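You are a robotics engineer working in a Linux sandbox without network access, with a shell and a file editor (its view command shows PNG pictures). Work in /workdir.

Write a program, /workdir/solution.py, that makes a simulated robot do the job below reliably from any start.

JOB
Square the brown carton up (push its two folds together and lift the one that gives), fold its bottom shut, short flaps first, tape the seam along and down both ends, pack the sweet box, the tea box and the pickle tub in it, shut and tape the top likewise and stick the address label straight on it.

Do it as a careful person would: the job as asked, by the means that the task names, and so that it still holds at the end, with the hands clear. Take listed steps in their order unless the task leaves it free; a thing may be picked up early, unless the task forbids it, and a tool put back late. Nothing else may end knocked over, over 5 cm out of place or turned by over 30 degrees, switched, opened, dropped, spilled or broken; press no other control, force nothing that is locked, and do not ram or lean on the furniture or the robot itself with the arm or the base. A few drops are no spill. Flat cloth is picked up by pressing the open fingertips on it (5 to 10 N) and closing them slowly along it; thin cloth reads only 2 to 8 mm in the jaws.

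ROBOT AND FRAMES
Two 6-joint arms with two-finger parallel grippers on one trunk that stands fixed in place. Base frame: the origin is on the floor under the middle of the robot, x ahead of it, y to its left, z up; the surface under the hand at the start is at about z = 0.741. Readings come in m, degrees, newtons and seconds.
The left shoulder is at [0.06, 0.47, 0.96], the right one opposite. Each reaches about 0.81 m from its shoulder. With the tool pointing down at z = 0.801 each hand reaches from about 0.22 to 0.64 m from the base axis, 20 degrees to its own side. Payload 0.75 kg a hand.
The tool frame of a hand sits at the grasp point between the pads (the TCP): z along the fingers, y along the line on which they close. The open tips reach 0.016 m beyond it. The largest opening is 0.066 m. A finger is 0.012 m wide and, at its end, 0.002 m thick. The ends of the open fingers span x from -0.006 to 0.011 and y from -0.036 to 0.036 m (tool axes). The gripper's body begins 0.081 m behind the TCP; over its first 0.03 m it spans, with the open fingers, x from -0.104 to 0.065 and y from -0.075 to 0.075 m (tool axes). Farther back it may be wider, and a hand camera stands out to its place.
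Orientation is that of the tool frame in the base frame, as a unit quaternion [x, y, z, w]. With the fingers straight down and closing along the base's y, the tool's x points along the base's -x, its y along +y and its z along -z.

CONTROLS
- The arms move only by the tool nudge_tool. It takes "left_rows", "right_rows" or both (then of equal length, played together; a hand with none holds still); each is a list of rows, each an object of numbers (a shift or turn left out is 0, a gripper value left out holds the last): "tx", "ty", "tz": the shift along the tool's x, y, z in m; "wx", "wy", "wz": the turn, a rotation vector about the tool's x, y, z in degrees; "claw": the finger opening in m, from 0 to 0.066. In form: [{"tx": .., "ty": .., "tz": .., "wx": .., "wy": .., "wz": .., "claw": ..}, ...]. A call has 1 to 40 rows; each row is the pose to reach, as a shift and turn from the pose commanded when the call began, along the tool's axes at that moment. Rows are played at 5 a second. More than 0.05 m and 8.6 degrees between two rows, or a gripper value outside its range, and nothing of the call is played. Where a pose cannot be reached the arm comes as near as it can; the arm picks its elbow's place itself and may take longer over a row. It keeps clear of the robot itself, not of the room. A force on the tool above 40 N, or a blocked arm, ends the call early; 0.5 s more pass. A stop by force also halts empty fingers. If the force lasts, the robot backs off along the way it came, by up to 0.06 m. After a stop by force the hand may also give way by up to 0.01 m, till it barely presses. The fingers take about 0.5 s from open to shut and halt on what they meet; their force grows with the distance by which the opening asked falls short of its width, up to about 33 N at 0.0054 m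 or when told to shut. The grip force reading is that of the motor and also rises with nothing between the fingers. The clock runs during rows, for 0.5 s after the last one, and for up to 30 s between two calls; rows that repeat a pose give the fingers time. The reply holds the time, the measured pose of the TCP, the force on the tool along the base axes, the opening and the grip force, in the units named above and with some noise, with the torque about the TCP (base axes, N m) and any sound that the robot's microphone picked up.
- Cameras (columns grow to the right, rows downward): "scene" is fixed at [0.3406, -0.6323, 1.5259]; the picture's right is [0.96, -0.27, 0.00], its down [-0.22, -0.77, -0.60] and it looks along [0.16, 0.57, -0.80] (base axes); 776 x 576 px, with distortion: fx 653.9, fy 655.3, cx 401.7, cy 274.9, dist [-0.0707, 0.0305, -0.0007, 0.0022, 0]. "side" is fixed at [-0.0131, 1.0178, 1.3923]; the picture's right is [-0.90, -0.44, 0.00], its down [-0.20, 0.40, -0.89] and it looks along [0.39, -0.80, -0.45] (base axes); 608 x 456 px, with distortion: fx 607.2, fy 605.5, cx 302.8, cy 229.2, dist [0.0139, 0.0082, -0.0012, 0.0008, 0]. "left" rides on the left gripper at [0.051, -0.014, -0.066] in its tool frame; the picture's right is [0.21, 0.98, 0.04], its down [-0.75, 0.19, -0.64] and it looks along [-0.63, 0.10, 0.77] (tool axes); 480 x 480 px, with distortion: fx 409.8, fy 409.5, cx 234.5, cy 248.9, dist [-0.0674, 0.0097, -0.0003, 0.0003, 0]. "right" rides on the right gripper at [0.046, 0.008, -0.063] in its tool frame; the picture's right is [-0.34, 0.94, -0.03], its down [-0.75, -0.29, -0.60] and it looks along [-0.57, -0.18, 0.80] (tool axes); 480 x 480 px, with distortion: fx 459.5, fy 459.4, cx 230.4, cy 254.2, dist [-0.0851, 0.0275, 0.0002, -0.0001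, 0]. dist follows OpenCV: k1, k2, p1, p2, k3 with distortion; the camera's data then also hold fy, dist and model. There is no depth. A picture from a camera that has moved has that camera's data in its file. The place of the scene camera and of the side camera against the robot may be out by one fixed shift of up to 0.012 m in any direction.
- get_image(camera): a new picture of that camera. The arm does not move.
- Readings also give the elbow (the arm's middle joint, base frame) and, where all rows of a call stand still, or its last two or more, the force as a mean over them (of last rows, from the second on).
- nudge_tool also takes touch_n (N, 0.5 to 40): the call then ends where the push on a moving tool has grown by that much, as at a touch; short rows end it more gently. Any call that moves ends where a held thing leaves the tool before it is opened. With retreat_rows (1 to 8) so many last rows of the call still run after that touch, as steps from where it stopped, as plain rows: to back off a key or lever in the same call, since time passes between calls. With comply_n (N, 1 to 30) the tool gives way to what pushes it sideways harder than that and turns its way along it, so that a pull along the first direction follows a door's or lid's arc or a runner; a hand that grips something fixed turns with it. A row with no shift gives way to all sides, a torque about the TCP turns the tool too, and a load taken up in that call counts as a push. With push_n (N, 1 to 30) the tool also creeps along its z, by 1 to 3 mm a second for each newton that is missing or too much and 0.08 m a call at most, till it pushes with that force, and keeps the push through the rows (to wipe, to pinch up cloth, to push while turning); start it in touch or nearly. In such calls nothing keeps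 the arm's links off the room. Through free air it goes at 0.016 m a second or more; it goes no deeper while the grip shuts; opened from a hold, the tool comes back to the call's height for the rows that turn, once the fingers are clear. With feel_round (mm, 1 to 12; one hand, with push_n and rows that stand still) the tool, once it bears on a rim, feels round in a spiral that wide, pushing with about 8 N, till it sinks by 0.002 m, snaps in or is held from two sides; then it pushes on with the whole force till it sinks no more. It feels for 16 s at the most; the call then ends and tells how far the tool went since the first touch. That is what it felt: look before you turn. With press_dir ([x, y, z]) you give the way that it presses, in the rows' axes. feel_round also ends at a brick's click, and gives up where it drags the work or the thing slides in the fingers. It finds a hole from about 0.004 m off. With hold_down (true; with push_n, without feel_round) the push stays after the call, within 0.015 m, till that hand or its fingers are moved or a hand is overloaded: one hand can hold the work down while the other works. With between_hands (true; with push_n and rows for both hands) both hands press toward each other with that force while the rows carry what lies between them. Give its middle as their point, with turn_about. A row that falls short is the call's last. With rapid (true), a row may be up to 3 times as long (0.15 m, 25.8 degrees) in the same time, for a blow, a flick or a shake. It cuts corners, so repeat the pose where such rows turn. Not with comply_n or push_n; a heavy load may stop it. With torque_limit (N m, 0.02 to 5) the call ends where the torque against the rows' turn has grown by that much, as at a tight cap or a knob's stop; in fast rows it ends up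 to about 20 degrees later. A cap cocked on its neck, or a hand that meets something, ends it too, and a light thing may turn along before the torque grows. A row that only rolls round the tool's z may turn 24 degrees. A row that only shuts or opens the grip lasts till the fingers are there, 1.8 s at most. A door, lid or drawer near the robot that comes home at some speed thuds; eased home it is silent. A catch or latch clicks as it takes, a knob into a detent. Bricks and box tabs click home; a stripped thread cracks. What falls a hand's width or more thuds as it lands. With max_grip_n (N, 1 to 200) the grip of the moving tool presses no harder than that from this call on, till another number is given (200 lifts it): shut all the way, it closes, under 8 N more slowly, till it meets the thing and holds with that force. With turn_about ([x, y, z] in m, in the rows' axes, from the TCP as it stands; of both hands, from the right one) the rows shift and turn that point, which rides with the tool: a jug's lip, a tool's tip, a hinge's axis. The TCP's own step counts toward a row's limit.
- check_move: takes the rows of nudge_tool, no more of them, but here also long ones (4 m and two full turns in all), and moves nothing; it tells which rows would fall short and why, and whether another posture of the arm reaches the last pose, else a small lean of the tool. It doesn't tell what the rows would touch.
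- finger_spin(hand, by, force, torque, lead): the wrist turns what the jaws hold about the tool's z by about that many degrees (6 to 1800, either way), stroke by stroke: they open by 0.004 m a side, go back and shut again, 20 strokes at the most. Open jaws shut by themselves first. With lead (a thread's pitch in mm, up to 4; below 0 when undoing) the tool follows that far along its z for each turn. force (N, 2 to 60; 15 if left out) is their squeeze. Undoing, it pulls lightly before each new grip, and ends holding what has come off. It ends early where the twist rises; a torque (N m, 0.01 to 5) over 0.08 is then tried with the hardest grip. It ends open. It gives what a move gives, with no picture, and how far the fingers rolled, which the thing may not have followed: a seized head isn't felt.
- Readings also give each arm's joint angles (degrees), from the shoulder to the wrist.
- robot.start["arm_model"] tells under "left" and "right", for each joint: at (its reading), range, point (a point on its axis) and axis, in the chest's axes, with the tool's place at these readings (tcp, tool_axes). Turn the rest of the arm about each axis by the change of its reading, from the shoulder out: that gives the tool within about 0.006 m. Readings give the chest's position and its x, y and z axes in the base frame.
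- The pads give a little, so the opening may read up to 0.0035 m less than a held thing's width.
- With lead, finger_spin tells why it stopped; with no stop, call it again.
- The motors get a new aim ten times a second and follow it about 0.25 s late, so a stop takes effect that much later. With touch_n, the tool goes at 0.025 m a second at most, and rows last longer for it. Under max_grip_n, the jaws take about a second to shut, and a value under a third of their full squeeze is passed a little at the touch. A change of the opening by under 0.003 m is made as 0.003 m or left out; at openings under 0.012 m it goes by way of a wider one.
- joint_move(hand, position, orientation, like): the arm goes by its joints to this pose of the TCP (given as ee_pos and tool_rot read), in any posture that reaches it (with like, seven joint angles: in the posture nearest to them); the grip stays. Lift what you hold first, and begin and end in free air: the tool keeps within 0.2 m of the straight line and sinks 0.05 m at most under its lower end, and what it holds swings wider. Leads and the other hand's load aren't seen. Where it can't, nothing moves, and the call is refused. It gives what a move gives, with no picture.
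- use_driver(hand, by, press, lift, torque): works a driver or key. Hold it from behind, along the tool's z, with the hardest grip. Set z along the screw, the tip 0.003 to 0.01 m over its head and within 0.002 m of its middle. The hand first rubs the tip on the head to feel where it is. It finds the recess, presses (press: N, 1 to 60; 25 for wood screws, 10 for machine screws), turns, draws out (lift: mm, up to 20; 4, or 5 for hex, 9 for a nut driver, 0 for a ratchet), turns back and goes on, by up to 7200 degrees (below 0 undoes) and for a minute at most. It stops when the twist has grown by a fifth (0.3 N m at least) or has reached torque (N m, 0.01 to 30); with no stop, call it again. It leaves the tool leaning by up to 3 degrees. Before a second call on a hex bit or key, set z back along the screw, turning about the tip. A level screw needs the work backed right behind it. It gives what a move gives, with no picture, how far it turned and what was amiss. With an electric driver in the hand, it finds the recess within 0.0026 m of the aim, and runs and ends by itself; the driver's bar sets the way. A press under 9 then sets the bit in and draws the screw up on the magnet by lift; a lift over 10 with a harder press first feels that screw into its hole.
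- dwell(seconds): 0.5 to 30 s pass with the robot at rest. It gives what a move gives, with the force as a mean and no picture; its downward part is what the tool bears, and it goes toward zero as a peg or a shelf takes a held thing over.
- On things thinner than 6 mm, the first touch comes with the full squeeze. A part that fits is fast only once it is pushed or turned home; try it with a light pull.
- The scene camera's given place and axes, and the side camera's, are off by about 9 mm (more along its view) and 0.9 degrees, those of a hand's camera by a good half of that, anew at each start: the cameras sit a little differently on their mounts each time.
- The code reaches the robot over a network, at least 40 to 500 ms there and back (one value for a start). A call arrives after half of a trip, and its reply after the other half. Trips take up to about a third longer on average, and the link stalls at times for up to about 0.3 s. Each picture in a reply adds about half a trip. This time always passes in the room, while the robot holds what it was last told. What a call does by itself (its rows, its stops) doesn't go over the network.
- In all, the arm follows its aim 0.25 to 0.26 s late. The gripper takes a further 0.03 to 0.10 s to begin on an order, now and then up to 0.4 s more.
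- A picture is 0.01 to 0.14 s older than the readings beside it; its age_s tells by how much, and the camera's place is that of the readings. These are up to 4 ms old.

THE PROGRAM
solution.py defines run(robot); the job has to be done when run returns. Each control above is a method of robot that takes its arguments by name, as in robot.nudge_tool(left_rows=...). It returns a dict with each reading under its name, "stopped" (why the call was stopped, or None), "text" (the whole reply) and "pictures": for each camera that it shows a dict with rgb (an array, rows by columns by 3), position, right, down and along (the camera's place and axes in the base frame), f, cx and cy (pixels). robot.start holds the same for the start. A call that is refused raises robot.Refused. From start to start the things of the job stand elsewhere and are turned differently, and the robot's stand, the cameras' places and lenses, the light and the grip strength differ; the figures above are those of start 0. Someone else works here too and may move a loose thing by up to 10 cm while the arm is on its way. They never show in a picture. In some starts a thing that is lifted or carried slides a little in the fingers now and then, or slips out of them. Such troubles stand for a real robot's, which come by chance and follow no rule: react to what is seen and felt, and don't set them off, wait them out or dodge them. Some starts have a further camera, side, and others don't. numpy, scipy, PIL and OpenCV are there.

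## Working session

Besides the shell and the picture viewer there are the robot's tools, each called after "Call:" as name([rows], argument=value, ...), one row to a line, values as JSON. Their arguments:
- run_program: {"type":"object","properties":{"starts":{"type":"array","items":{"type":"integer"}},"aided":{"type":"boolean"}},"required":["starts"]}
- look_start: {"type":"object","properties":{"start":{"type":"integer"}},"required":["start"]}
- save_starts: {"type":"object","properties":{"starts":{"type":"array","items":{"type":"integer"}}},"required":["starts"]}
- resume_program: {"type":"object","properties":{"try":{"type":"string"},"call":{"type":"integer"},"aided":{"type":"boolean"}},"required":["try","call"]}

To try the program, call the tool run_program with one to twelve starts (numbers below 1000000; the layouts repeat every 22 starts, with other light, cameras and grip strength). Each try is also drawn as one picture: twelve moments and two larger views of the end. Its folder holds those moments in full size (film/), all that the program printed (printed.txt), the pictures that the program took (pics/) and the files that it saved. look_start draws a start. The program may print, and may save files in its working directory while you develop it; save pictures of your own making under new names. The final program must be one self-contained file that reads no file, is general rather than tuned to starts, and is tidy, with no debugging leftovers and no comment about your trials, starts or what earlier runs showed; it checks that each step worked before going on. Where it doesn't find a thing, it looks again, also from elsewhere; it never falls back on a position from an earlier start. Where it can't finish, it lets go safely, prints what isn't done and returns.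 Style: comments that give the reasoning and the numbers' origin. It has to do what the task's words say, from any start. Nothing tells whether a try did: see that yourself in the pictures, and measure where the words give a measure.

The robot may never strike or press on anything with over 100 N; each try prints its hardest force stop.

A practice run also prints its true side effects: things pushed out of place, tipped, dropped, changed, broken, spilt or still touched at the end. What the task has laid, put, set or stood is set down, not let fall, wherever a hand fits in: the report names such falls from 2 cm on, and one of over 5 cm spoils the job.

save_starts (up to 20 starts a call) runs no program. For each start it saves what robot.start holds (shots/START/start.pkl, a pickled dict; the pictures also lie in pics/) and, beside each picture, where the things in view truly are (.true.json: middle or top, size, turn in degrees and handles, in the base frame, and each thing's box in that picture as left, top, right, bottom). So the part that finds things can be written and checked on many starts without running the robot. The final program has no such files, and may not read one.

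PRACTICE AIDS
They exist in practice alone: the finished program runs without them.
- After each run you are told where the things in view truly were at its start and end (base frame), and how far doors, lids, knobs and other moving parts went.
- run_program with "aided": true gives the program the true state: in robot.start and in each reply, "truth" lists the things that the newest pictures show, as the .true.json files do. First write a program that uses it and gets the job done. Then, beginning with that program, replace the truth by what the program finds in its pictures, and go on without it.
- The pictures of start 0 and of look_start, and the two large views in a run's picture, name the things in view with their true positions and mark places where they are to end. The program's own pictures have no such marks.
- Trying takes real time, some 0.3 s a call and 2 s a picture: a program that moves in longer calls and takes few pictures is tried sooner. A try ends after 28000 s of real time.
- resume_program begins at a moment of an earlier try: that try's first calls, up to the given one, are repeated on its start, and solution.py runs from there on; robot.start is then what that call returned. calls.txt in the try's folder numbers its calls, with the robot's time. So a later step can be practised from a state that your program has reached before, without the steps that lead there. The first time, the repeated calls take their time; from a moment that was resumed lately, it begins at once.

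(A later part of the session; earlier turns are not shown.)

```bash
cd /workdir && cat src/a_geom.py src/b_arm.py
```

```text
import itertools
import re
from contextlib import suppress
from functools import lru_cache

import cv2
import numpy as np
from scipy.optimize import least_squares
from scipy.spatial.transform import Rotation

# ======================================================================== geometry

EX, EY, UP = np.eye(3)


class Failed(Exception):
    """A step cannot be done, or its check shows that it did not work."""


class NoRoom(Failed):
    """An arm finds no way to make a move. Nothing has moved."""


class OutOfReach(Failed):
    """An arm cannot follow the way that it is given."""


class Missed(Failed):
    """A hand has missed a thing, or lost it."""


def unit(v):
    v = np.asarray(v, float)
    return v / np.linalg.norm(v)


def norm(v):
    return float(np.linalg.norm(v))


def sind(deg):
    return np.sin(np.radians(deg))


def cosd(deg):
    return np.cos(np.radians(deg))


def wrap(deg, period=360.):
    return (deg + period / 2) % period - period / 2


def heading(deg):
    return np.array([cosd(deg), sind(deg), 0.])


def azimuth(v):
    return float(np.degrees(np.arctan2(v[1], v[0])))


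def level(v):
    return np.array([v[0], v[1], 0.])


def from_vec(w):
    return cv2.Rodrigues(np.array(w, float))[0]


def to_vec(R):
    return Rotation.from_matrix(R).as_rotvec()


def rot(axis, deg):
    return from_vec(unit(axis) * np.radians(deg))


def axes_zx(z, x):
    """Axes with the given z, and x as near to the given one as it can be."""
    z = unit(z)
    x = unit(x - z * (z @ x))
    return np.column_stack([x, np.cross(z, x), z])


def pointing(toward, dip, roll=0.):
    """Tool axes: fingers along the level direction `toward`, `dip` degrees below level.

    At roll 0 the hand's camera is on top (or ahead, for a dip of 90); at 180 underneath.
    """
    d = unit(level(toward))
    return axes_zx(d * cosd(dip) - UP * sind(dip), d * sind(dip) + UP * cosd(dip)) @ rot(UP, roll)


class Pose:
    """A place and axes. `a @ b` chains poses, `a @ points` maps points."""

    def __init__(self, p=(0., 0., 0.), R=np.eye(3)):
        self.p, self.R = np.array(p, float), np.array(R, float)

    def __matmul__(self, other):
        if isinstance(other, Pose):
            return Pose(self.p + self.R @ other.p, self.R @ other.R)
        return np.asarray(other, float) @ self.R.T + self.p

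    def inv(self):
        return Pose(-self.p @ self.R, self.R.T)

    def shifted(self, v):
        return Pose(self.p + v, self.R)

    def back(self, distance):
        """Drawn back along its own z."""
        return self.shifted(-distance * self.R[:, 2])

    def turned(self, axis, deg, about):
        R = rot(axis, deg)
        return Pose(about + R @ (self.p - about), R @ self.R)

    def toward(self, other, share):
        return Pose(self.p + share * (other.p - self.p), self.R @ from_vec(share * to_vec(self.R.T @ other.R)))

    def angle_to(self, other):
        return float(np.degrees(np.arccos(np.clip((np.sum(self.R * other.R) - 1) / 2, -1, 1))))


def placed(p, yaw):
    return Pose(p, rot(UP, yaw))


def between(poses, step, turn):
    """The poses, filled in so that no two neighbours differ by more than step (m) and turn (degrees)."""
    out = [poses[0]]
    for a, b in zip(poses, poses[1:]):
        n = int(np.ceil(max(norm(b.p - a.p) / step, a.angle_to(b) / turn, 1.) - 1e-6))
        out += [a.toward(b, k / n) for k in range(1, n)] + [b]
    return out


class Box:
    """A block, given by its extents along the axes of a pose."""

    def __init__(self, pose, x, y, z):
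        low, high = np.sort([x, y, z], axis=1).T
        self.pose, self.half = Pose(pose @ ((low + high) / 2), pose.R), (high - low) / 2

    def moved(self, pose):
        return Box(pose @ self.pose, *zip(-self.half, self.half))

    def skin(self, step=.016):
        """Points that cover the faces."""
        ticks = [np.linspace(-h, h, int(np.ceil(2 * h / step)) + 1) for h in self.half]
        grid = np.stack(np.meshgrid(*ticks), -1).reshape(-1, 3)
        return self.pose @ grid[(np.abs(grid) > self.half - 1e-9).any(1)]


def skin_of(boxes):
    return np.concatenate([b.skin(.025) for b in boxes]) if boxes else None


class Solids:
    """Several boxes, stacked for quick distances."""

    def __init__(self, boxes):
        self.R = np.concatenate([b.pose.R.T for b in boxes]).astype(np.float32)
        self.offset = np.concatenate([b.pose.p @ b.pose.R for b in boxes]).astype(np.float32)[:, None]
        self.half = np.concatenate([b.half for b in boxes]).astype(np.float32)[:, None]

    def distance(self, points):
        """Signed distance of each point from the nearest box."""
        d = (np.abs(self.R @ points.T.astype(np.float32) - self.offset) - self.half).reshape(-1, 3, len(points))
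        return (np.sqrt((np.maximum(d, 0) ** 2).sum(1)) + np.minimum(d.max(1), 0)).min(0)

    def hide(self, eye, points, grown=0.):
        """Whether a box, grown by so much, lies between the eye and each point."""
        start, half = self.R @ eye[:, None] - self.offset, self.half + grown
        way = self.R @ (points - eye).T + 1e-12
        a, b = ((s * half - start) / way for s in (-1, 1))
        enter, leave = np.minimum(a, b).reshape(-1, 3, len(points)).max(1), np.maximum(a, b).reshape(-1, 3, len(points)).min(1)
        return ((enter < leave) & (enter > 0) & (enter < 1)).any(0)


# ======================================================================== the robot's build

# Link lengths and joint ranges are those of robot.start["arm_model"]. The three wrist axes meet in
# one point, so the joint angles for a pose follow in closed form.
SIDE = {'left': 1., 'right': -1.}
UPPER_ARM, FOREARM, HAND = np.hypot(.3, .06), .3, .2
CRANK = np.arctan2(.06, .3)
JOINT_LOW = np.radians([-175, -104, 2, -175, -105, -175])
JOINT_HIGH = np.radians([175, 70, 178, 175, 126, 175])
OPEN = .066
TIP = np.array([.0045, 0., .0155])          # middle of the fingers' ends, in tool axes

# The gripper's body in tool axes, measured in pictures: rail, camera, its bracket, the housing on
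# the other side (two steps), its bracket, motor, wrist.
BODY = [Box(Pose(), *extents) for extents in (
    ((-.022, .017), (-.076, .076), (-.100, -.076)),
    ((.040, .066), (-.028, .028), (-.096, -.064)),
    ((.015, .050), (-.020, .020), (-.108, -.085)),
    ((-.104, -.060), (-.024, .024), (-.111, -.092)),
    ((-.118, -.060), (-.024, .024), (-.138, -.111)),
    ((-.062, -.020), (-.015, .015), (-.138, -.110)),
    ((-.040, .020), (-.036, .036), (-.138, -.100)),
    ((-.030, .030), (-.040, .040), (-.225, -.138)))]
# A finger as three steps: x range, thickness, z range.
FINGER = (((-.008, .014), .010, (-.003, .016)), ((-.015, .018), .018, (-.021, -.003)), ((-.023, .021), .026, (-.076, -.021)))
TRUNK = [Box(Pose(), (-.4, .18), (-.6, .6), (.77, .835))] + [
    Box(Pose((.06, y, 0.)), (-.06, .06), (-.06, .06), (.83, .98)) for y in (-.47, .47)]


def shoulder(hand):
    return np.array([.06, .47 * SIDE[hand], .96])


def turn_y(a):
    c, s = np.cos(a), np.sin(a)
    return np.array([[c, 0, s], [0, 1, 0], [-s, 0, c]])


def turn_z(a):
    c, s = np.cos(a), np.sin(a)
    return np.array([[c, -s, 0], [s, c, 0], [0, 0, 1]])


def chain(hand, q):
    """The tool's pose, and a point on each joint's axis with that axis."""
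    s, base = -SIDE[hand], shoulder(hand)
    waist = turn_z(s * q[0])
    elbow = base + waist @ turn_y(q[1]) @ [.06, 0, .3]
    fore = waist @ turn_y(q[1] + q[2])
    wrist = elbow + FOREARM * fore[:, 2]
    rolled = fore @ turn_z(s * q[3])
    R = rolled @ turn_y(q[4]) @ turn_z(s * q[5])
    return (Pose(wrist + HAND * R[:, 2], R), np.array([base, base, elbow, wrist, wrist, wrist]),
            np.array([s * UP, waist[:, 1], waist[:, 1], s * fore[:, 2], rolled[:, 1], s * R[:, 2]]))


def inverse(hand, pose, flip):
    """Joint angles for a pose, elbow up, with the wrist bent one way or (flip) the other."""
    s, w = -SIDE[hand], pose.p - HAND * pose.R[:, 2] - shoulder(hand)
    d = norm(w)
    if not .1 < d < UPPER_ARM + FOREARM - 1e-3:
        return None
    waist, slant = np.arctan2(w[1], w[0]), np.arctan2(np.hypot(w[0], w[1]), w[2])
    q1 = slant - np.arccos((UPPER_ARM ** 2 + d * d - FOREARM ** 2) / (2 * UPPER_ARM * d)) - CRANK
    q2 = slant + np.arccos((FOREARM ** 2 + d * d - UPPER_ARM ** 2) / (2 * FOREARM * d)) - q1
    M = (turn_z(waist) @ turn_y(q1 + q2)).T @ pose.R
    k = -1. if flip else 1.
    return np.array([s * waist, q1, q2, s * np.arctan2(k * M[1, 2], k * M[0, 2]),
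                     k * np.arccos(np.clip(M[2, 2], -1, 1)), s * np.arctan2(k * M[2, 1], -k * M[2, 0])])


def with_tip(point, R, tip=TIP):
    """The tool's pose that puts a point of the fingers at `point`."""
    return Pose(point - R @ tip, R)


@lru_cache(maxsize=None)
def finger_points(opening):
    """Points on both fingers, which widen from the tip; each row is z, x range, inner and outer face."""
    shape = np.array([[.0155, -.001, .010, 0, .002], [-.040, -.023, .021, .002, .026], [-.076, -.023, .021, .004, .026]])
    points = []
    for z in (.0155, .008, 0, -.01, -.02, -.03, -.04, -.055, -.07):
        x0, x1, y0, y1 = (np.interp(-z, -shape[:, 0], shape[:, k]) for k in range(1, 5))
        points += [(x, s * (opening / 2 + y), z) for x in (x0, (x0 + x1) / 2, x1) for y in (y0, y1) for s in (-1, 1)]
    return np.array(points)


BODY_POINTS = np.concatenate([box.skin(.022) for box in BODY])
LINK_RADIUS = .036


def link_points(joints):
    """Points along the forearm and the outer half of the upper arm."""
    t = np.linspace(0, 1, 11)[:, None]
    return np.concatenate([joints[2] + t * (joints[3] - joints[2]), joints[2] + t[1:6] * (joints[1] - joints[2])])


def arm_boxes(hand, q, opening):
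    tool, joints, axes = chain(hand, q)
    boxes = [b.moved(tool) for b in BODY]
    boxes += [Box(tool, x, (s * opening / 2, s * (opening / 2 + thick)), z) for s in (-1, 1) for x, thick, z in FINGER]
    for a, b in ((joints[1], joints[2]), (joints[2], joints[3])):
        boxes.append(Box(Pose(a, axes_zx(b - a, axes[1])), (-.04, .04), (-.035, .035), (0, norm(b - a) + .02)))
    return boxes


def gravity_torques(hand, q):
    """What the joints bear (N m), with the links as three point masses."""
    tool, joints, axes = chain(hand, q)
    torques = np.zeros(6)
    for mass, centre, n in ((.8, joints[1] + .7 * (joints[2] - joints[1]), 2),
                            (.7, joints[2] + .6 * (joints[3] - joints[2]), 3), (.8, tool @ [-.012, 0, -.115], 6)):
        torques[:n] += (np.cross(centre - joints[:n], -9.81 * mass * UP) * axes[:n]).sum(1)
    return torques


def push_torques(hand, q, force, at):
    """The joints' torques for a force at a point of the tool."""
    tool, joints, axes = chain(hand, q)
    return (np.cross(tool @ at - joints, force) * axes).sum(1)


# ======================================================================== moving

SAG = np.radians([0, .16, .13, 1., .15, 0])       # how far the soft joints yield, per N m
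GIVE = np.radians([.67, .3, .23, .8, .26, 1.])    # the same under a push, which the motors do not offset
ROW_KEYS = ('tx', 'ty', 'tz', 'wx', 'wy', 'wz')


class Arm:
    """One arm's state. Poses are true ones: the readings, corrected by `errors`."""

    def __init__(self, hand):
        self.hand = hand
        # Joint offsets (6, rad), shift and tilt of the arm's foot (3 + 3), and of its camera (3 + 3).
        self.errors = np.zeros(18)
        self.drag = np.zeros(6)         # -1..1: which way each joint's friction last held it back
        self.trim = np.zeros(3)         # added to the aim where the hand came to rest beside it
        self.idle = True                # it may be moved out of the other arm's way
        self.carry(False)

    def carry(self, holding, load=(), weight=(0., TIP)):
        """Note what the hand holds: its boxes, and its weight (N) with the point where that acts, in tool axes."""
        self.holding, self.load, self.weight = holding, load, weight
        self.grasp = self.width if holding else 0.

    def foot(self):
        base = shoulder(self.hand)
        return Pose(base + self.errors[6:9], from_vec(self.errors[9:12])) @ Pose(-base)

    def pose_at(self, q):
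        return self.foot() @ chain(self.hand, q + self.errors[:6])[0]

    def solve(self, pose, flip):
        q = inverse(self.hand, self.foot().inv() @ pose, flip)
        return None if q is None else q - self.errors[:6]

    def read(self, reply):
        self.q = np.radians(np.delete(reply[self.hand + '_joint angles'], 2))
        self.reading = Pose(reply[self.hand + '_ee_pos'], chain(self.hand, self.q)[0].R)
        self.force = np.array(reply.get(self.hand + '_mean force', reply[self.hand + '_ft_force']))
        self.width = reply[self.hand + '_width']

    @property
    def pose(self):
        # The position is read more finely than the joint angles are.
        return self.pose_at(self.q).shifted(self.reading.p - chain(self.hand, self.q)[0].p)

    def order_for(self, q, ease=1.):
        """The pose to order so that the joints, which sag and stick, come to rest at q."""
        self.drag = ease * np.clip(self.drag + np.degrees(q - self.aim_q) / .4, -1, 1)
        self.aim_q = q
        torque = gravity_torques(self.hand, q)
        friction = np.radians([.2, .12 + .064 * abs(torque[1]), .36, .16, .14, .24])
        lift = GIVE * push_torques(self.hand, q, self.weight[0] * UP, self.weight[1])
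        return chain(self.hand, q - SAG * torque + lift + self.drag * friction)[0]

    @property
    def flipped(self):
        return self.aim_q[4] + self.errors[4] < 0

    def pressing(self, pose, force, at=TIP):
        """The aim under which the soft arm stays at `pose` while its point `at` exerts `force`."""
        q = self.solve(pose, self.flipped)
        if q is None:
            raise OutOfReach(f'the {self.hand} arm does not reach')
        return self.pose_at(q + GIVE * push_torques(self.hand, q, force, at))

    def take_stock(self):
        """After a stop the robot orders the pose that it measures, and sags from there."""
        self.aim, self.aim_q, self.drag, self.trim = self.pose, self.q, np.zeros(6), np.zeros(3)
        self.order = self.order_for(self.q)

    def follow(self, poses, flip):
        """Joint angles along the poses in one posture, or None where it does not reach them smoothly."""
        path = []
        for pose in poses:
            q = self.solve(pose, flip)
            # A straight wrist or elbow is avoided: there a small step needs a large turn of the joints.
            if q is None or (q < JOINT_LOW + .05).any() or (q > JOINT_HIGH - .05).any() or abs(q[4]) < .12 or q[2] < .5:
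                return None
            if path and np.abs(q - path[-1]).max() > .9:
                return None
            path.append(q)

    def clearance(self, q, opening, solids, finger_solids=None, load=None):
        """The least gap between the arm and the solids. The fingers may be given solids of their own."""
        tool, joints, _ = chain(self.hand, q + self.errors[:6])
        tool = self.foot() @ tool
        links = link_points(joints)
        gaps = solids.distance(np.concatenate([links, tool @ BODY_POINTS]))
        gaps[:len(links)] -= LINK_RADIUS
        near = finger_points(round(opening, 3))
        if load is not None:
            near = np.concatenate([near, load])
        return float(min(gaps.min(), (finger_solids or solids).distance(tool @ near).min()))

    def boxes(self, q=None, opening=None):
        q = self.q if q is None else q
        own = arm_boxes(self.hand, q + self.errors[:6], self.width if opening is None else opening)
        return [b.moved(self.foot()) for b in own] + [b.moved(self.pose_at(q)) for b in self.load]


class Body:
    """Both arms: straight moves by rows, and moves by the joints round what is in the way."""

    def __init__(self, robot):
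        self.robot = robot
        self.left, self.right = self.arms = Arm('left'), Arm('right')
        self.things = {}                # name: boxes of all that the arms have to keep clear of
        self.scene_errors = np.zeros(6)     # shift and tilt of the scene camera
        self.chance = np.random.default_rng(0)
        self.heard = ''                 # the sounds since this was last emptied
        self.note(robot.start)
        for arm in self.arms:
            arm.take_stock()

    def note(self, reply):
        self.reply = reply
        self.heard += str(reply.get('heard') or '')
        for arm in self.arms:
            arm.read(reply)
            if reply.get('stopped'):
                arm.take_stock()
        for arm in self.arms:
            if arm.width < arm.grasp - .012 or arm.holding and f'({arm.hand} hand): the held thing left' in str(reply.get('stopped')):
                name = arm.holding.name
                arm.carry(False)
                raise Missed(f'the {name} slipped out of the hand')
        return not reply.get('stopped')

    def other(self, arm):
        return self.right if arm is self.left else self.left

    def solids(self, arm=None, without=(), extra=()):
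        """What stands in the room; for an arm, the other arm as well."""
        boxes = TRUNK + [b for name, bs in self.things.items() if name not in without for b in bs] + list(extra)
        return Solids(boxes + (self.other(arm).boxes() if arm else []))

    def play(self, rows, claws, ease=1., **options):
        """Play one pose a row for each arm in `rows`. False if the robot stopped early."""
        first, count = 0, len(next(iter(rows.values())))
        while first < count:
            angles = {arm: [arm.solve(pose.shifted(arm.trim), arm.flipped)
                            for pose in poses[first:first + 40]] for arm, poses in rows.items()}
            if any(q is None or (q < JOINT_LOW).any() or (q > JOINT_HIGH).any() for path in angles.values() for q in path):
                raise OutOfReach('an arm does not reach')
            call = {}
            for arm, path in angles.items():
                start = arm.order.inv()
                steps = [start @ arm.order_for(q, ease) for q in path]
                arm.order, arm.aim = arm.order @ steps[-1], rows[arm][first + len(path) - 1]
                call[arm.hand + '_rows'] = [
                    dict(zip(ROW_KEYS, [*s.p.tolist(), *np.degrees(to_vec(s.R)).tolist()])) for s in steps]
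                if claws.get(arm) is not None:
                    for row, claw in zip(call[arm.hand + '_rows'], np.broadcast_to(claws[arm], count)[first:]):
                        row['claw'] = float(claw)
            if self.note(self.robot.nudge_tool(**call, **options)):
                first += 40
                continue
            # Card that slides off both fingers is reported as lost even if the hand only pushed it.
            stop = re.search(r'in row (\d+) .* the held thing left', self.reply['stopped'])
            if not stop:
                return False
            first += int(stop[1])
            self.move_both({arm: [poses[first - 1]] for arm, poses in rows.items()}, rest=0)
        return True

    def move(self, arm, poses, step=.025, turn=7., rest=1, claw=None, **options):
        """Go straight through the poses. `rest` rows at the end let the lagging arm arrive."""
        poses = between([arm.aim] + (poses if isinstance(poses, list) else [poses]), step, turn)[1:]
        return self.play({arm: poses + poses[-1:] * rest}, {arm: claw}, **options)

    def move_both(self, ways, step=.025, turn=7., rest=1, **options):
        """As move, for both arms in step; `ways` gives each as many poses."""
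        rows = {arm: [arm.aim] for arm in ways}
        for goals in zip(*ways.values()):
            pairs = [(rows[arm][-1], goal) for arm, goal in zip(ways, goals)]
            n = max(len(between(pair, step, turn)) - 1 for pair in pairs)
            for arm, (a, b) in zip(ways, pairs):
                rows[arm] += [a.toward(b, k / n) for k in range(1, n + 1)]
        return self.play({arm: r[1:] + r[-1:] * rest for arm, r in rows.items()}, {}, **options)

    def grip(self, arm, opening, **options):
        self.move(arm, arm.aim, rest=3, claw=opening, **options)
        return arm.width

    def settle(self, *arms):
        """Take out most of what the hands, in free air, still lie off their aims."""
        for arm in arms:
            arm.trim = np.clip(arm.trim + .75 * (arm.aim.p - arm.pose.p), -.012, .012)
        self.move_both({arm: [arm.aim] for arm in arms})

    def creep(self, arm, goal, stages=3):
        """Go straight to the goal in stages, and before each take out what the hand lies beside its line."""
        start, way = arm.aim, unit(goal.p - arm.aim.p)
        for k in range(1, stages + 1):
            off = arm.aim.p - arm.pose.p
            arm.trim = np.clip(arm.trim + .75 * (off - way * (off @ way)), -.012, .012)
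            if not self.move(arm, start.toward(goal, k / stages), step=.008):
                return False
        return True

    def wait(self, seconds):
        self.note(self.robot.dwell(seconds=seconds))

    def route(self, arm, goal, margin):
        """Joint angles to pass on the way to `goal`: none, or the shortest free one of many random detours."""
        solids, load, start = self.solids(arm), skin_of(arm.load), arm.q
        lever = np.array([.6, .6, .45, .2, .25, .14]) + (.1 if arm.load else 0)    # metres swept per radian

        def gap(q):
            return arm.clearance(q, arm.width, solids, load=load)

        ends = [(q, gap(q) - .002) for q in (start, goal)]

        def free(a, b):
            n = int(norm((b - a) * lever) / .02) + 2
            for k in sorted(range(1, n + 1), key=lambda k: -(k & -k)):      # coarse steps first
                q = a + (b - a) * k / n
                # The ends may lie nearer to things than the margin; it grows with the way from them.
                if gap(q) < min(margin, *(g + .12 * norm((q - end) * lever) for end, g in ends)):
                    return False
            return True

        def detour(q):
            return np.clip(q + self.chance.normal([0, -.3, -.1, 0, 0, 0], [.3, .25, .3, .4, .4, .4]) * self.chance.uniform(.2, 1.5),
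                           JOINT_LOW + .1, JOINT_HIGH - .1)

        def way_out(q):
            """The roomiest of some places to which the hand can go straight from q."""
            paths = [arm.follow([arm.pose_at(q).back(.03).shifted(shift)], q[4] + arm.errors[4] < 0) for shift in self.chance.normal(.04 * UP, .04, (60, 3))]
            return max([q] + [path[0] for path in paths if path is not None and free(q, path[0])], key=gap)

        if free(start, goal):
            return []
        for count in (40, 100, 300, 600):
            first, last = ([way_out(start)], [way_out(goal)]) if count > 40 else ([], [])
            ways = [[]] + [[detour(start + (goal - start) * self.chance.random())] for _ in range(count)]
            ways += [[detour(start), detour(goal)] for _ in range(count)]
            ways = [first + w + last for w in ways if all(q[2] > .5 and abs(q[4]) > .1 and chain(arm.hand, q)[1][3, 0] > .1 for q in w)]
            for way in sorted(ways, key=lambda w: np.linalg.norm(np.diff([start, *w, goal], axis=0) * lever, axis=1).sum()):
                if all(free(a, b) for a, b in zip([start, *way], [*way, goal])):
                    return way
        raise NoRoom(f'no free way for the {arm.hand} arm')

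    def go(self, arm, goal, margin=.03):
        """Move by the joints, through free air, to the joint angles `goal`."""
        arm.trim = np.zeros(3)
        for q in self.route(arm, goal, margin) + [goal]:
            self.swing(arm, q)

    def swing(self, arm, q, depth=0):
        start = arm.aim_q = arm.q
        order = arm.order_for(q)
        try:
            reply = self.robot.joint_move(hand=arm.hand, position=order.p.tolist(), like=np.insert(np.degrees(q), 2, 0).tolist(),
                                          orientation=Rotation.from_matrix(order.R).as_quat().tolist())
        except self.robot.Refused as refusal:
            # joint_move refuses ways that bulge or sink much; their halves do so less.
            if depth == 3:
                raise Failed(f'the {arm.hand} arm cannot go on: {refusal}')
            self.swing(arm, (start + q) / 2, depth + 1)
            self.swing(arm, q, depth + 1)
            return
        arm.aim, arm.order = arm.pose_at(q), order
        if not self.note(reply):
            raise Failed(f'the {arm.hand} arm was stopped on its way')

    def park(self, arm):
        """Fold the arm up over its own side of the trunk, out of the other's way."""
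        self.go(arm, np.radians([5, -35, 105, 0, 85, 0]))
        arm.idle = True

    def choose(self, move, ignored=(), alone=False, enough=.02):
        """The best option of a move that the arm can follow, as (joint angles, poses, ...).

        Costs count in metres of clearance, and more clearance than `enough` earns nothing.
        """
        arm, best, best_score = getattr(self, move.hand), None, -np.inf
        solids = [self.solids(None if alone else arm, (*ignored, *move.ignores, *more)) for more in ((), move.touches)]
        load = skin_of(move.load)
        for option in sorted(move.options, key=lambda o: o[0]):
            if enough - option[0] <= best_score:
                break
            poses = between(option[1], .04, 12.)
            for flip in (False, True):
                path = arm.follow(poses, flip)
                if path is None:
                    continue
                cost = option[0] + .0005 * np.abs(path[0] - arm.q).max() + .02 * max(0., .45 - np.abs(path[:, 4]).min())
                gap = enough
                for q in path[::-1]:
                    gap = min(gap, arm.clearance(q, move.opening, *solids, load))
                    if gap < move.least or gap - cost <= best_score:
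                        break
                else:
                    best, best_score = (path, *option[1:]), gap - cost
        if best is None:
            raise NoRoom(f'the {arm.hand} arm finds no room for its move')
        return best

    def can(self, move, ignored=()):
        with suppress(NoRoom):
            return self.choose(move, ignored, alone=True, enough=max(move.least, .006))

    def begin(self, move, margin=.025, alone=False):
        """Bring the hand, opened as the move needs it, to where the move begins. Gives (poses, ...)."""
        arm = getattr(self, move.hand)
        other = self.other(arm)
        path, *chosen = self.choose(move, alone=alone or other.idle)
        if other.idle:
            passing = [*np.linspace(arm.q, path[0], 12), *path]
            if min(arm.clearance(q, OPEN, Solids(other.boxes()), load=skin_of(arm.load)) for q in passing) < .05:
                self.park(other)
        if not arm.holding and abs(arm.width - move.opening) > .003:
            self.grip(arm, move.opening)
        self.go(arm, path[0], margin)
        arm.idle = False
        return chosen


class Move:
    """The ways in which a hand can do something, as options of (cost, poses, ...).

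    The whole arm may come near the things that it `ignores`; the fingers and their load may
    also come near those that it `touches`. To all else the gap is to be `least` or more.
    """

    def __init__(self, hand, opening, options, ignores=(), touches=(), load=(), least=.003):
        self.hand, self.opening, self.options = hand, opening, options
        self.ignores, self.touches, self.load, self.least = ignores, touches, load, least
```

```bash
cd /workdir && sed -n 276,312p src/h_job.py; cat exp/full.py; cat src/dbg.py; cat mk.sh
```

```text
        Each angle is given as a number where it is known, and else as a list of those that are likely.
        """
        keys = self.note_flaps(*(np.ravel(angle)[0] for angle in angles))
        unsure = {key: angle for key, angle in zip(keys, angles) if np.ndim(angle)}
        carton = self.bench.watch(arms, corners=(80, 96) if unsure and self.bench.carton.upper == BOTTOM else (90, 90), flaps=unsure)
        return carton.lid, [carton.flaps[key] for key in keys]

    def fold(self, arm, way, forces, hold, down, tip=TIP):
        """One hand folds a flap while the other, at `hold`, presses the carton down and takes up the sideways push."""
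        other = self.body.other(arm)
        if not self.body.move_both({arm: [arm.pressing(pose, force, tip) for pose, force in zip(way, forces)],
                                    other: [other.pressing(hold, -down * UP - .75 * level(force)) for force in forces]}, step=.008):
            raise Failed('a flap does not fold')

    def sink(self, arm, height):
        """Press springy flaps harder or less hard, till the hand stands at that height."""
        for _ in range(4):
            if abs(arm.pose.p[2] - height) > .004:
                self.body.move(arm, lifted(arm.aim, np.clip(height - arm.pose.p[2], -.01, .01)), step=.005, rest=2)

    def shut(self):
        """Short flaps first. The flaps spring back, so one hand always holds down what has been folded."""
        body, left, right = self.body, self.left, self.right
        down, long = 90, [0 if self.bench.carton.upper == BOTTOM else -45]
        lid, rests = self.watch_flaps(body.arms, [0, 15, 30, 45], [0], long, long)

        far, near = body.begin(far_short(lid))[0], body.begin(near_short(lid))[0]
        stop = far[1].shifted(lid.R @ [.002, 0, -.036])
        body.move(right, [far[1].shifted(.012 * lid.R[:, 0]), stop.shifted(.006 * lid.R[:, 0])], step=.015)
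        body.settle(left, right)
        self.fold(left, near[1:], [folding_force(lid, -EX, f, .052, rests[0]) * (f > rests[0]) for f in FOLD], stop, 0)
        body.move_both({left: [left.pressing(near[-1], -14 * UP)] * 2, right: [p.shifted(.006 * lid.R[:, 0]) for p in (stop, far[1])]}, step=.012)
        self.fold(right, far[1:-1], [folding_force(lid, EX, f, .065) for f in FOLD[:-1]], near[-1], 14, outer_tip(stop.R, lid.R[:, 0]))
        body.move(right, [right.pressing(lifted(far[-1], .003), -5 * UP), right.pressing(far[-1], -8 * UP)], step=.005)
        # A centimetre deep: any higher and the long flap jams on the short ones, much deeper and it meets the hand.
        self.sink(right, far[-1].p[2] - .008)

MAKE=Job
STOP=None; PRE=''
def truth_carton(T):
    T={n[13:]:t for n,t in T.items() if n.startswith('brown carton')}; N=('front','right','back','left')
    w=next((90+f*(T[f'{n} wall']['now']-90) for n,f in(('left',1),('right',1),('back',-1)) if f'{n} wall' in T),None)
    if w is None: return None
    c=Carton(Pose(),w); A=[];B=[]
    for k,n in enumerate(N):
        t=T.get(n+' wall' if k else '')
        if t: A.append(c.wall(k).p); B.append(t['centre'])
        for e,en in((-1,'bottom'),(1,'top')):
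            t=T.get(f'{n} {en} flap'); c.flaps[k,e]=t['now'] if t else np.nan
            if t: A.append(c.flap_box(k,e).pose.p); B.append(t['centre'])
    A,B=np.array(A),np.array(B); R=Rotation.align_vectors(B-B.mean(0),A-A.mean(0))[0].as_matrix()
    c.pose=Pose(B.mean(0)-R@A.mean(0),R); return c
def merged(views):
    T={}
    for v in views: T.update(v.truth)
    return T
_picture=Sight.picture
def picture(self,arm=None):
    v=_picture(self,arm); v.n=SPY.n; v.truth=dict(SPY.now); return v
Sight.picture=picture
def gauge(): return getattr(JOB,'G',Pose())
_track=Bench.track
def track(self,views,shift=.015,corners=None,flaps=None):
    last=self.carton; t0=time.time(); c=_track(self,views,shift,corners,flaps); t=truth_carton(merged(views))
    os.makedirs('tr',exist_ok=True); pickle.dump(([v.n for v in views],[(v.rgb,v.told,v.q,v.arm and v.arm.hand,v.focal,v.centre,v.dist,v.pose,v.robot) for v in views],last,(shift,corners,flaps),t,gauge(),c),open(f'tr/{SPY.n}.pkl','wb'))
    s=f'track #{SPY.n} v{len(views)} {time.time()-t0:.0f}s share {self.share:.2f}'
    if c: s+=f' moved {I((c.middle-last.middle)*1e3)} {wrap(azimuth(c.pose.R[:,0])-azimuth(last.pose.R[:,0]),180):.0f} corner {c.corner:.0f} flaps {I([c.flaps[k] for k in flaps or {}])}'
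    if t:
        e=c or last; e=e.at(gauge()@e.pose); up=abs(e.pose.R[2,1])>.5
        s+=f' | ERR {I((e.middle-t.middle)*1e3)} {wrap(azimuth(e.pose.R[:,0])-azimuth(t.pose.R[:,0]),180):.1f} true corner {t.corner:.0f} tilt {np.degrees(np.arccos(min(1,abs(t.pose.R[2,1 if up else 2])))):.0f} flaps '+str([round(t.flaps[t.facing(-e.wall(k[0]).R[:,2])],0) for k in flaps or {}]).replace('.0','').replace(' ','')
    say(s); return c
Bench.track=track
def report(tag,thing,views,ok):
    t=merged(views).get({'tape gun':'red tape gun'}.get(thing.name,thing.name)); s=f'{tag} #{SPY.n} {thing.name} {ok}'
    if t and ok and hasattr(JOB,'G'):
        p=gauge()@thing.pose; s+=f' ERR {I((p.p-t["centre"])[:2]*1e3)} {wrap(azimuth(p.R[:,0])-t["yaw"]-90*(thing.name=="address label"),thing.period):.0f}'
        if norm((p.p-t["centre"])[:2])<.004 and (thing.period<90 or abs(wrap(azimuth(p.R[:,0])-t["yaw"]-90*(thing.name=="address label"),thing.period))<3): return ok
    if hasattr(JOB,'G') or not ok: say(s)
    return ok
_spot=Bench.spot; Bench.spot=lambda s,thing,views,bar=0:_spot(s,thing,views,1) if bar else report('spot',thing,views,_spot(s,thing,views))
_confirm=Bench.confirm; Bench.confirm=lambda s,thing,view:report('confirm',thing,[view],_confirm(s,thing,view))
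def main(job):
    steps=job.steps(); exec(PRE,globals(),dict(job=job,body=job.body,bench=job.bench,left=job.left,right=job.right))
    for k in range(getattr(job,'k',0),STOP or len(steps)):
        job.k=k; checkpoint(job,f's{k}'); say('--',steps[k][0]); steps[k][1]()
        if k==0:
            t=truth_carton(SPY.T)
            if t: job.G=t.pose@job.bench.carton.pose.inv(); say('gauge',I((job.G@job.bench.carton.middle-job.bench.carton.middle)*1e3),round(azimuth(job.G.R[:,0]),1))
            class V: truth=SPY.T
            for g in(*job.bench.goods,job.bench.gun,job.bench.label): report('survey',g,[V],True)
        if k==1: job.plan.swept=[]; say(' '.join(f'{n} {I([*s.p[:2]*1e3,azimuth(s.R[:,0])])}' for n,s in vars(job.plan).items() if isinstance(s,Pose)))
_taped=Bench.taped
def taped(s):
    s.contrast=[]; ok=_taped(s); say('taped',SPY.n,ok,*[' '.join(I(np.nan_to_num(v,nan=-9)*10).replace('-90','_') for v in f)+' |' for f in s.contrast]); return ok
Bench.taped=taped
print=lambda *a:say('PRINT',SPY.n,*a)


# ---- development only
import pickle, os, time, copy
LOG=open('log.txt','w')
def say(*a): LOG.write(' '.join(map(str,a))+'\n'); LOG.flush()
def I(v): return str(np.round(v).astype(int).tolist()).replace(' ','')
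CAL0={'left':[-0.09,0.02,0.19,0.56,0.13,-2.86,-8.57,0.21,6.25,-0.09,0.04,0.03,2.84,0.75,2.34,-0.08,0.21,0.06],
'right':[0.28,-0.13,0.06,-2.52,-0.42,4.32,5.52,-3.94,-2.94,0.1,-0.03,0.05,-1.08,3.73,2.43,0.1,0.57,0.19]}
def cal0(h):
    z=np.array(CAL0[h]); return np.r_[np.radians(z[:6]),z[12:15]/1e3-[0,0,.001],np.radians(z[15:18]),z[6:9]/1e3,np.radians(z[9:12])]
class Spy:
    def __init__(s,robot,n=0,truth=None):
        s.r=robot; s.start=robot.start; s.Refused=robot.Refused; s.n=n; s.log=[]; s.T=dict(truth or {}); s.now={}; s.body=None; s.eat(robot.start,'start',{})
    def eat(s,r,kind,kw):
        s.now={t['name']:t for t in r.get('truth') or []}; s.T.update(s.now)
        if kind=='get_image':
            os.makedirs('p',exist_ok=True)
            for c,p in r['pictures'].items():
                if 'mock' not in os.getcwd(): cv2.imwrite(f'p/{s.n:03d}_{c}.png',p['rgb'][...,::-1])
        elif kind!='start':
            extra=[l for l in r['text'].split('\n') if not l.startswith(('time:','left_','right_','chest')) and not any(k in l for k in('allow a turn','stops so far'))]
            if extra: say('TEXT',s.n,extra)
        s.log.append(dict(n=s.n,kind=kind,kw=kw,reply=r,errors=[a.errors.copy() for a in s.body.arms] if s.body else None))
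    def __getattr__(s,name):
        if name.startswith('__'): raise AttributeError(name)
        def call(**kw):
            try: r=getattr(s.r,name)(**kw)
            except s.Refused as e:
                say('REFUSED',name,str(e)[:200]); raise
            s.n+=1; s.eat(r,name,kw); return r
        return call
    def carton(s,tag=''):
        c=s.T['brown carton']; g=lambda n:(lambda v:'?' if v is None else round(v))(s.now.get('brown carton '+n,{}).get('now'))
        say(f"{tag} #{s.n} C{I(np.array(c['centre'])*1e3)} yaw {c.get('yaw')} tilt {c.get('tilt')} wall {s.wall()} botLRFB {[g(n+' bottom flap') for n in('left','right','front','back')]} top {[g(n+' top flap') for n in('left','right','front','back')]}".replace("'","").replace(', ',','))
    def wall(s):
        for n,f in(('left',1),('right',1),('back',-1)):
            if f'brown carton {n} wall' in s.now: return round(90+f*(s.now[f'brown carton {n} wall']['now']-90),1)
def show(tag,*arms):
    for a in arms: say(f"{tag} #{SPY.n} {a.hand[0]} e={I((a.pose.p-a.aim.p)*1e3)} er={I(np.degrees(to_vec(a.pose.R@a.aim.R.T)))} F={I(a.force)} w={a.width}")
def checkpoint(job,name):
    b=getattr(job,'body',job); r=b.robot; b.robot=None
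    pickle.dump((SPY.n,SPY.T,job),open(f'ck_{name}.pkl','wb')); b.robot=r; say(f'== CK {name} #{SPY.n} t={b.reply["time"]}')
def begin(robot,make):
    global SPY
    import sys,types
    m=sys.modules.get(Pose.__module__) or sys.modules.setdefault(Pose.__module__,types.ModuleType(Pose.__module__))
    for k,v in list(globals().items()):
        if isinstance(v,type) and v.__module__==Pose.__module__: setattr(m,k,v)
    if robot.start.get('time')==0:
        SPY=Spy(robot); job=make(SPY)
    else:
        n,T,job=unp('/workdir/resume.pkl'); SPY=Spy(robot,n,T); getattr(job,'body',job).robot=SPY
    SPY.body=getattr(job,'body',job)
    return job
def tbox(t,grow=0):
    h=np.array(t['size'])/2+grow; return [Box(placed(t['centre'],t['yaw']),*zip(-h,h))]
def world0(b):
    for a in b.arms: a.errors=cal0(a.hand); a.take_stock()
    b.things={n:tbox(SPY.T[n]) for n in('sweet box','tea box','pickle tub')}
    b.things['table']=[Box(Pose(),(.15,1.2),(-1,1),(.6,.741))]
    b.things['feeder']=[Box(placed((.62,.147,.741),-93),(-.06,.06),(-.075,.07),(0,.076))]
    b.things['leaflet']=[Box(placed((.83,-.214,.741),-93),(-.21,.21),(-.1,.1),(0,.265))]
    b.things['gun']=[x.moved(placed((.468,-.494,.770),21)) for x in GUN_BOXES]
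GUN_BOXES=[Box(Pose(),(-.153,-.02),(-.027,-.007),(-.017,.017)),*[Box(placed((.036,.01,0),y),(-.053,.053),(-.021,.021),(-.029,.026)) for y in(0,45,90,135)],Box(Pose(),(.09,.153),(-.062,.02),(-.029,.029))]
def run(robot):
    global JOB
    t0=time.time(); JOB=job=begin(robot,MAKE)
    try: main(job)
    except Exception:
        import traceback,sys; e=sys.exc_info(); tb=traceback.extract_tb(e[2]); say('EXC',SPY.n,repr(e[1]),'>'.join(x.name for x in tb[2:]),'|',[x.line[:150] for x in tb if x.name in Job.__dict__][-1:],'' if isinstance(e[1],Failed) else tb[-1].line)
    finally:
        pickle.dump(SPY.log,open('log.pkl','wb')); say('real',round(time.time()-t0))
MAKE=Body
def true_carton(b,look=True):
    if look: b.robot.get_image(camera='scene')
    T={n[13:]:t for n,t in SPY.now.items() if n.startswith('brown carton')}; N=('front','right','back','left')
    c=Carton(Pose(),SPY.wall()); A=[];B=[]
    for k,n in enumerate(N):
        t=T.get(n+' wall' if k else '')
        if t: A.append(c.wall(k).p); B.append(t['centre'])
        for e,en in((-1,'bottom'),(1,'top')):
            t=T.get(f'{n} {en} flap'); c.flaps[k,e]=SPY.T.get(f'brown carton {n} {en} flap',{'now':0})['now']
            if t: A.append(c.flap_box(k,e).pose.p); B.append(t['centre'])
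    A,B=np.array(A),np.array(B); R=Rotation.align_vectors(B-B.mean(0),A-A.mean(0))[0].as_matrix()
    c.pose=Pose(B.mean(0)-R@A.mean(0),R); err=abs(c.pose@A-B).max()
    if err>.002: say('model err',err)
    b.things['carton']=c.boxes(); b.c=c
    return c
class Unp(pickle.Unpickler):
    def find_class(s,m,n): return globals()[n] if m in('<run_path>','__main__','builtins') and n in globals() else super().find_class(m,n)
def unp(f): return Unp(open(f,'rb')).load()
_begin=Body.begin
def begin_why(self,m,*a,**k):
    try: return _begin(self,m,*a,**k)
    except NoRoom as e:
        import sys
        if not QUIET and sys._getframe(1).f_code.co_name!='look': say('WHY',e); why(self,m,k.get('alone'))
        raise
QUIET=False
def why(b,m,alone=False,ignored=()):
    out=[]; arm=getattr(b,m.hand); load=skin_of(m.load); far=Solids([Box(Pose(),(9,10),(9,10),(9,10))])
    S={n:Solids(v) for n,v in {**b.things,'trunk':TRUNK,**({} if alone else {'other':b.other(arm).boxes()})}.items() if n not in (*m.ignores,*ignored)}
    for j,o in enumerate(m.options):
        poses=between(o[1],.04,12.)
        for f in(0,1):
            path=arm.follow(poses,f)
            if path is None:
                n=next(n for n in range(len(poses)) if arm.follow(poses[max(n-1,0):n+1],f) is None); q=arm.solve(poses[n],f)
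                out.append((-1+n/len(poses)*.5,f'opt{j} f{f} reach {n}/{len(poses)} p={I(poses[n].p*1e3)} q={None if q is None else I(np.degrees(q))}'))
            else:
                g,n,name=min((arm.clearance(q,m.opening,s,far if name in m.touches else s,load),n,name) for n,q in enumerate(path) for name,s in S.items())
                out.append((g,f'opt{j} f{f} gap {g:.3f} to {name} at {n}/{len(poses)} p={I(poses[n].p*1e3)}'))
    for _,t in sorted(out)[::-1][:1]: say('WHY',arm.hand,t)
Body.begin=begin_why
def row(tag,*arms):
    c=SPY.T['brown carton']; g=lambda n:(lambda v:'?' if v is None else round(v))(SPY.now.get('brown carton '+n,{}).get('now'))
    say(f"{tag} #{SPY.n} "+' '.join(f"{a.hand[0]} e{I((a.pose.p-a.aim.p)*1e3)} F{I(a.force)}" for a in arms)+f" C{I(np.array(c['centre'])*1e3)} y{c.get('yaw'):.0f} t{c.get('tilt')} w{SPY.wall()} {[g(n+f' {ROWEND} flap') for n in('left','right','front','back')]}".replace("'","").replace(', ',','))
ROWEND='bottom'
_note=Body.note
JOB=None
def note_ck(self,reply):
    ok=_note(self,reply)
    if JOB is not None and 'mock' not in os.getcwd():
        os.makedirs('ck',exist_ok=True); r=self.robot; self.robot=None; pickle.dump((SPY.n,SPY.T,JOB),open(f'ck/{SPY.n}.pkl','wb')); self.robot=r
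    return ok
Body.note=note_ck
Arm.grasp=0.; Job.gun_shift=Pose()
Job.gun_way=None; Thing.middle=np.array([-.02,0,.04])
if [ $1 = full ]; then X=; else X=exp/$1.py; fi
cat src/[a-z]_*.py src/dbg.py exp/full.py $X > solution.py
[ -n "$4" ] && echo "PRE='''$4'''" >> solution.py
if [ -n "$2" ]; then D=$(ls -d runs/$2 2>/dev/null || ls -d runs/$2*); if [ -f $D/ck/$3.pkl ]; then cp $D/ck/$3.pkl resume.pkl; else cp $D/ck_$3.pkl resume.pkl && grep "CK $3 " $D/log.txt; fi; fi
python3 -m py_compile solution.py
```

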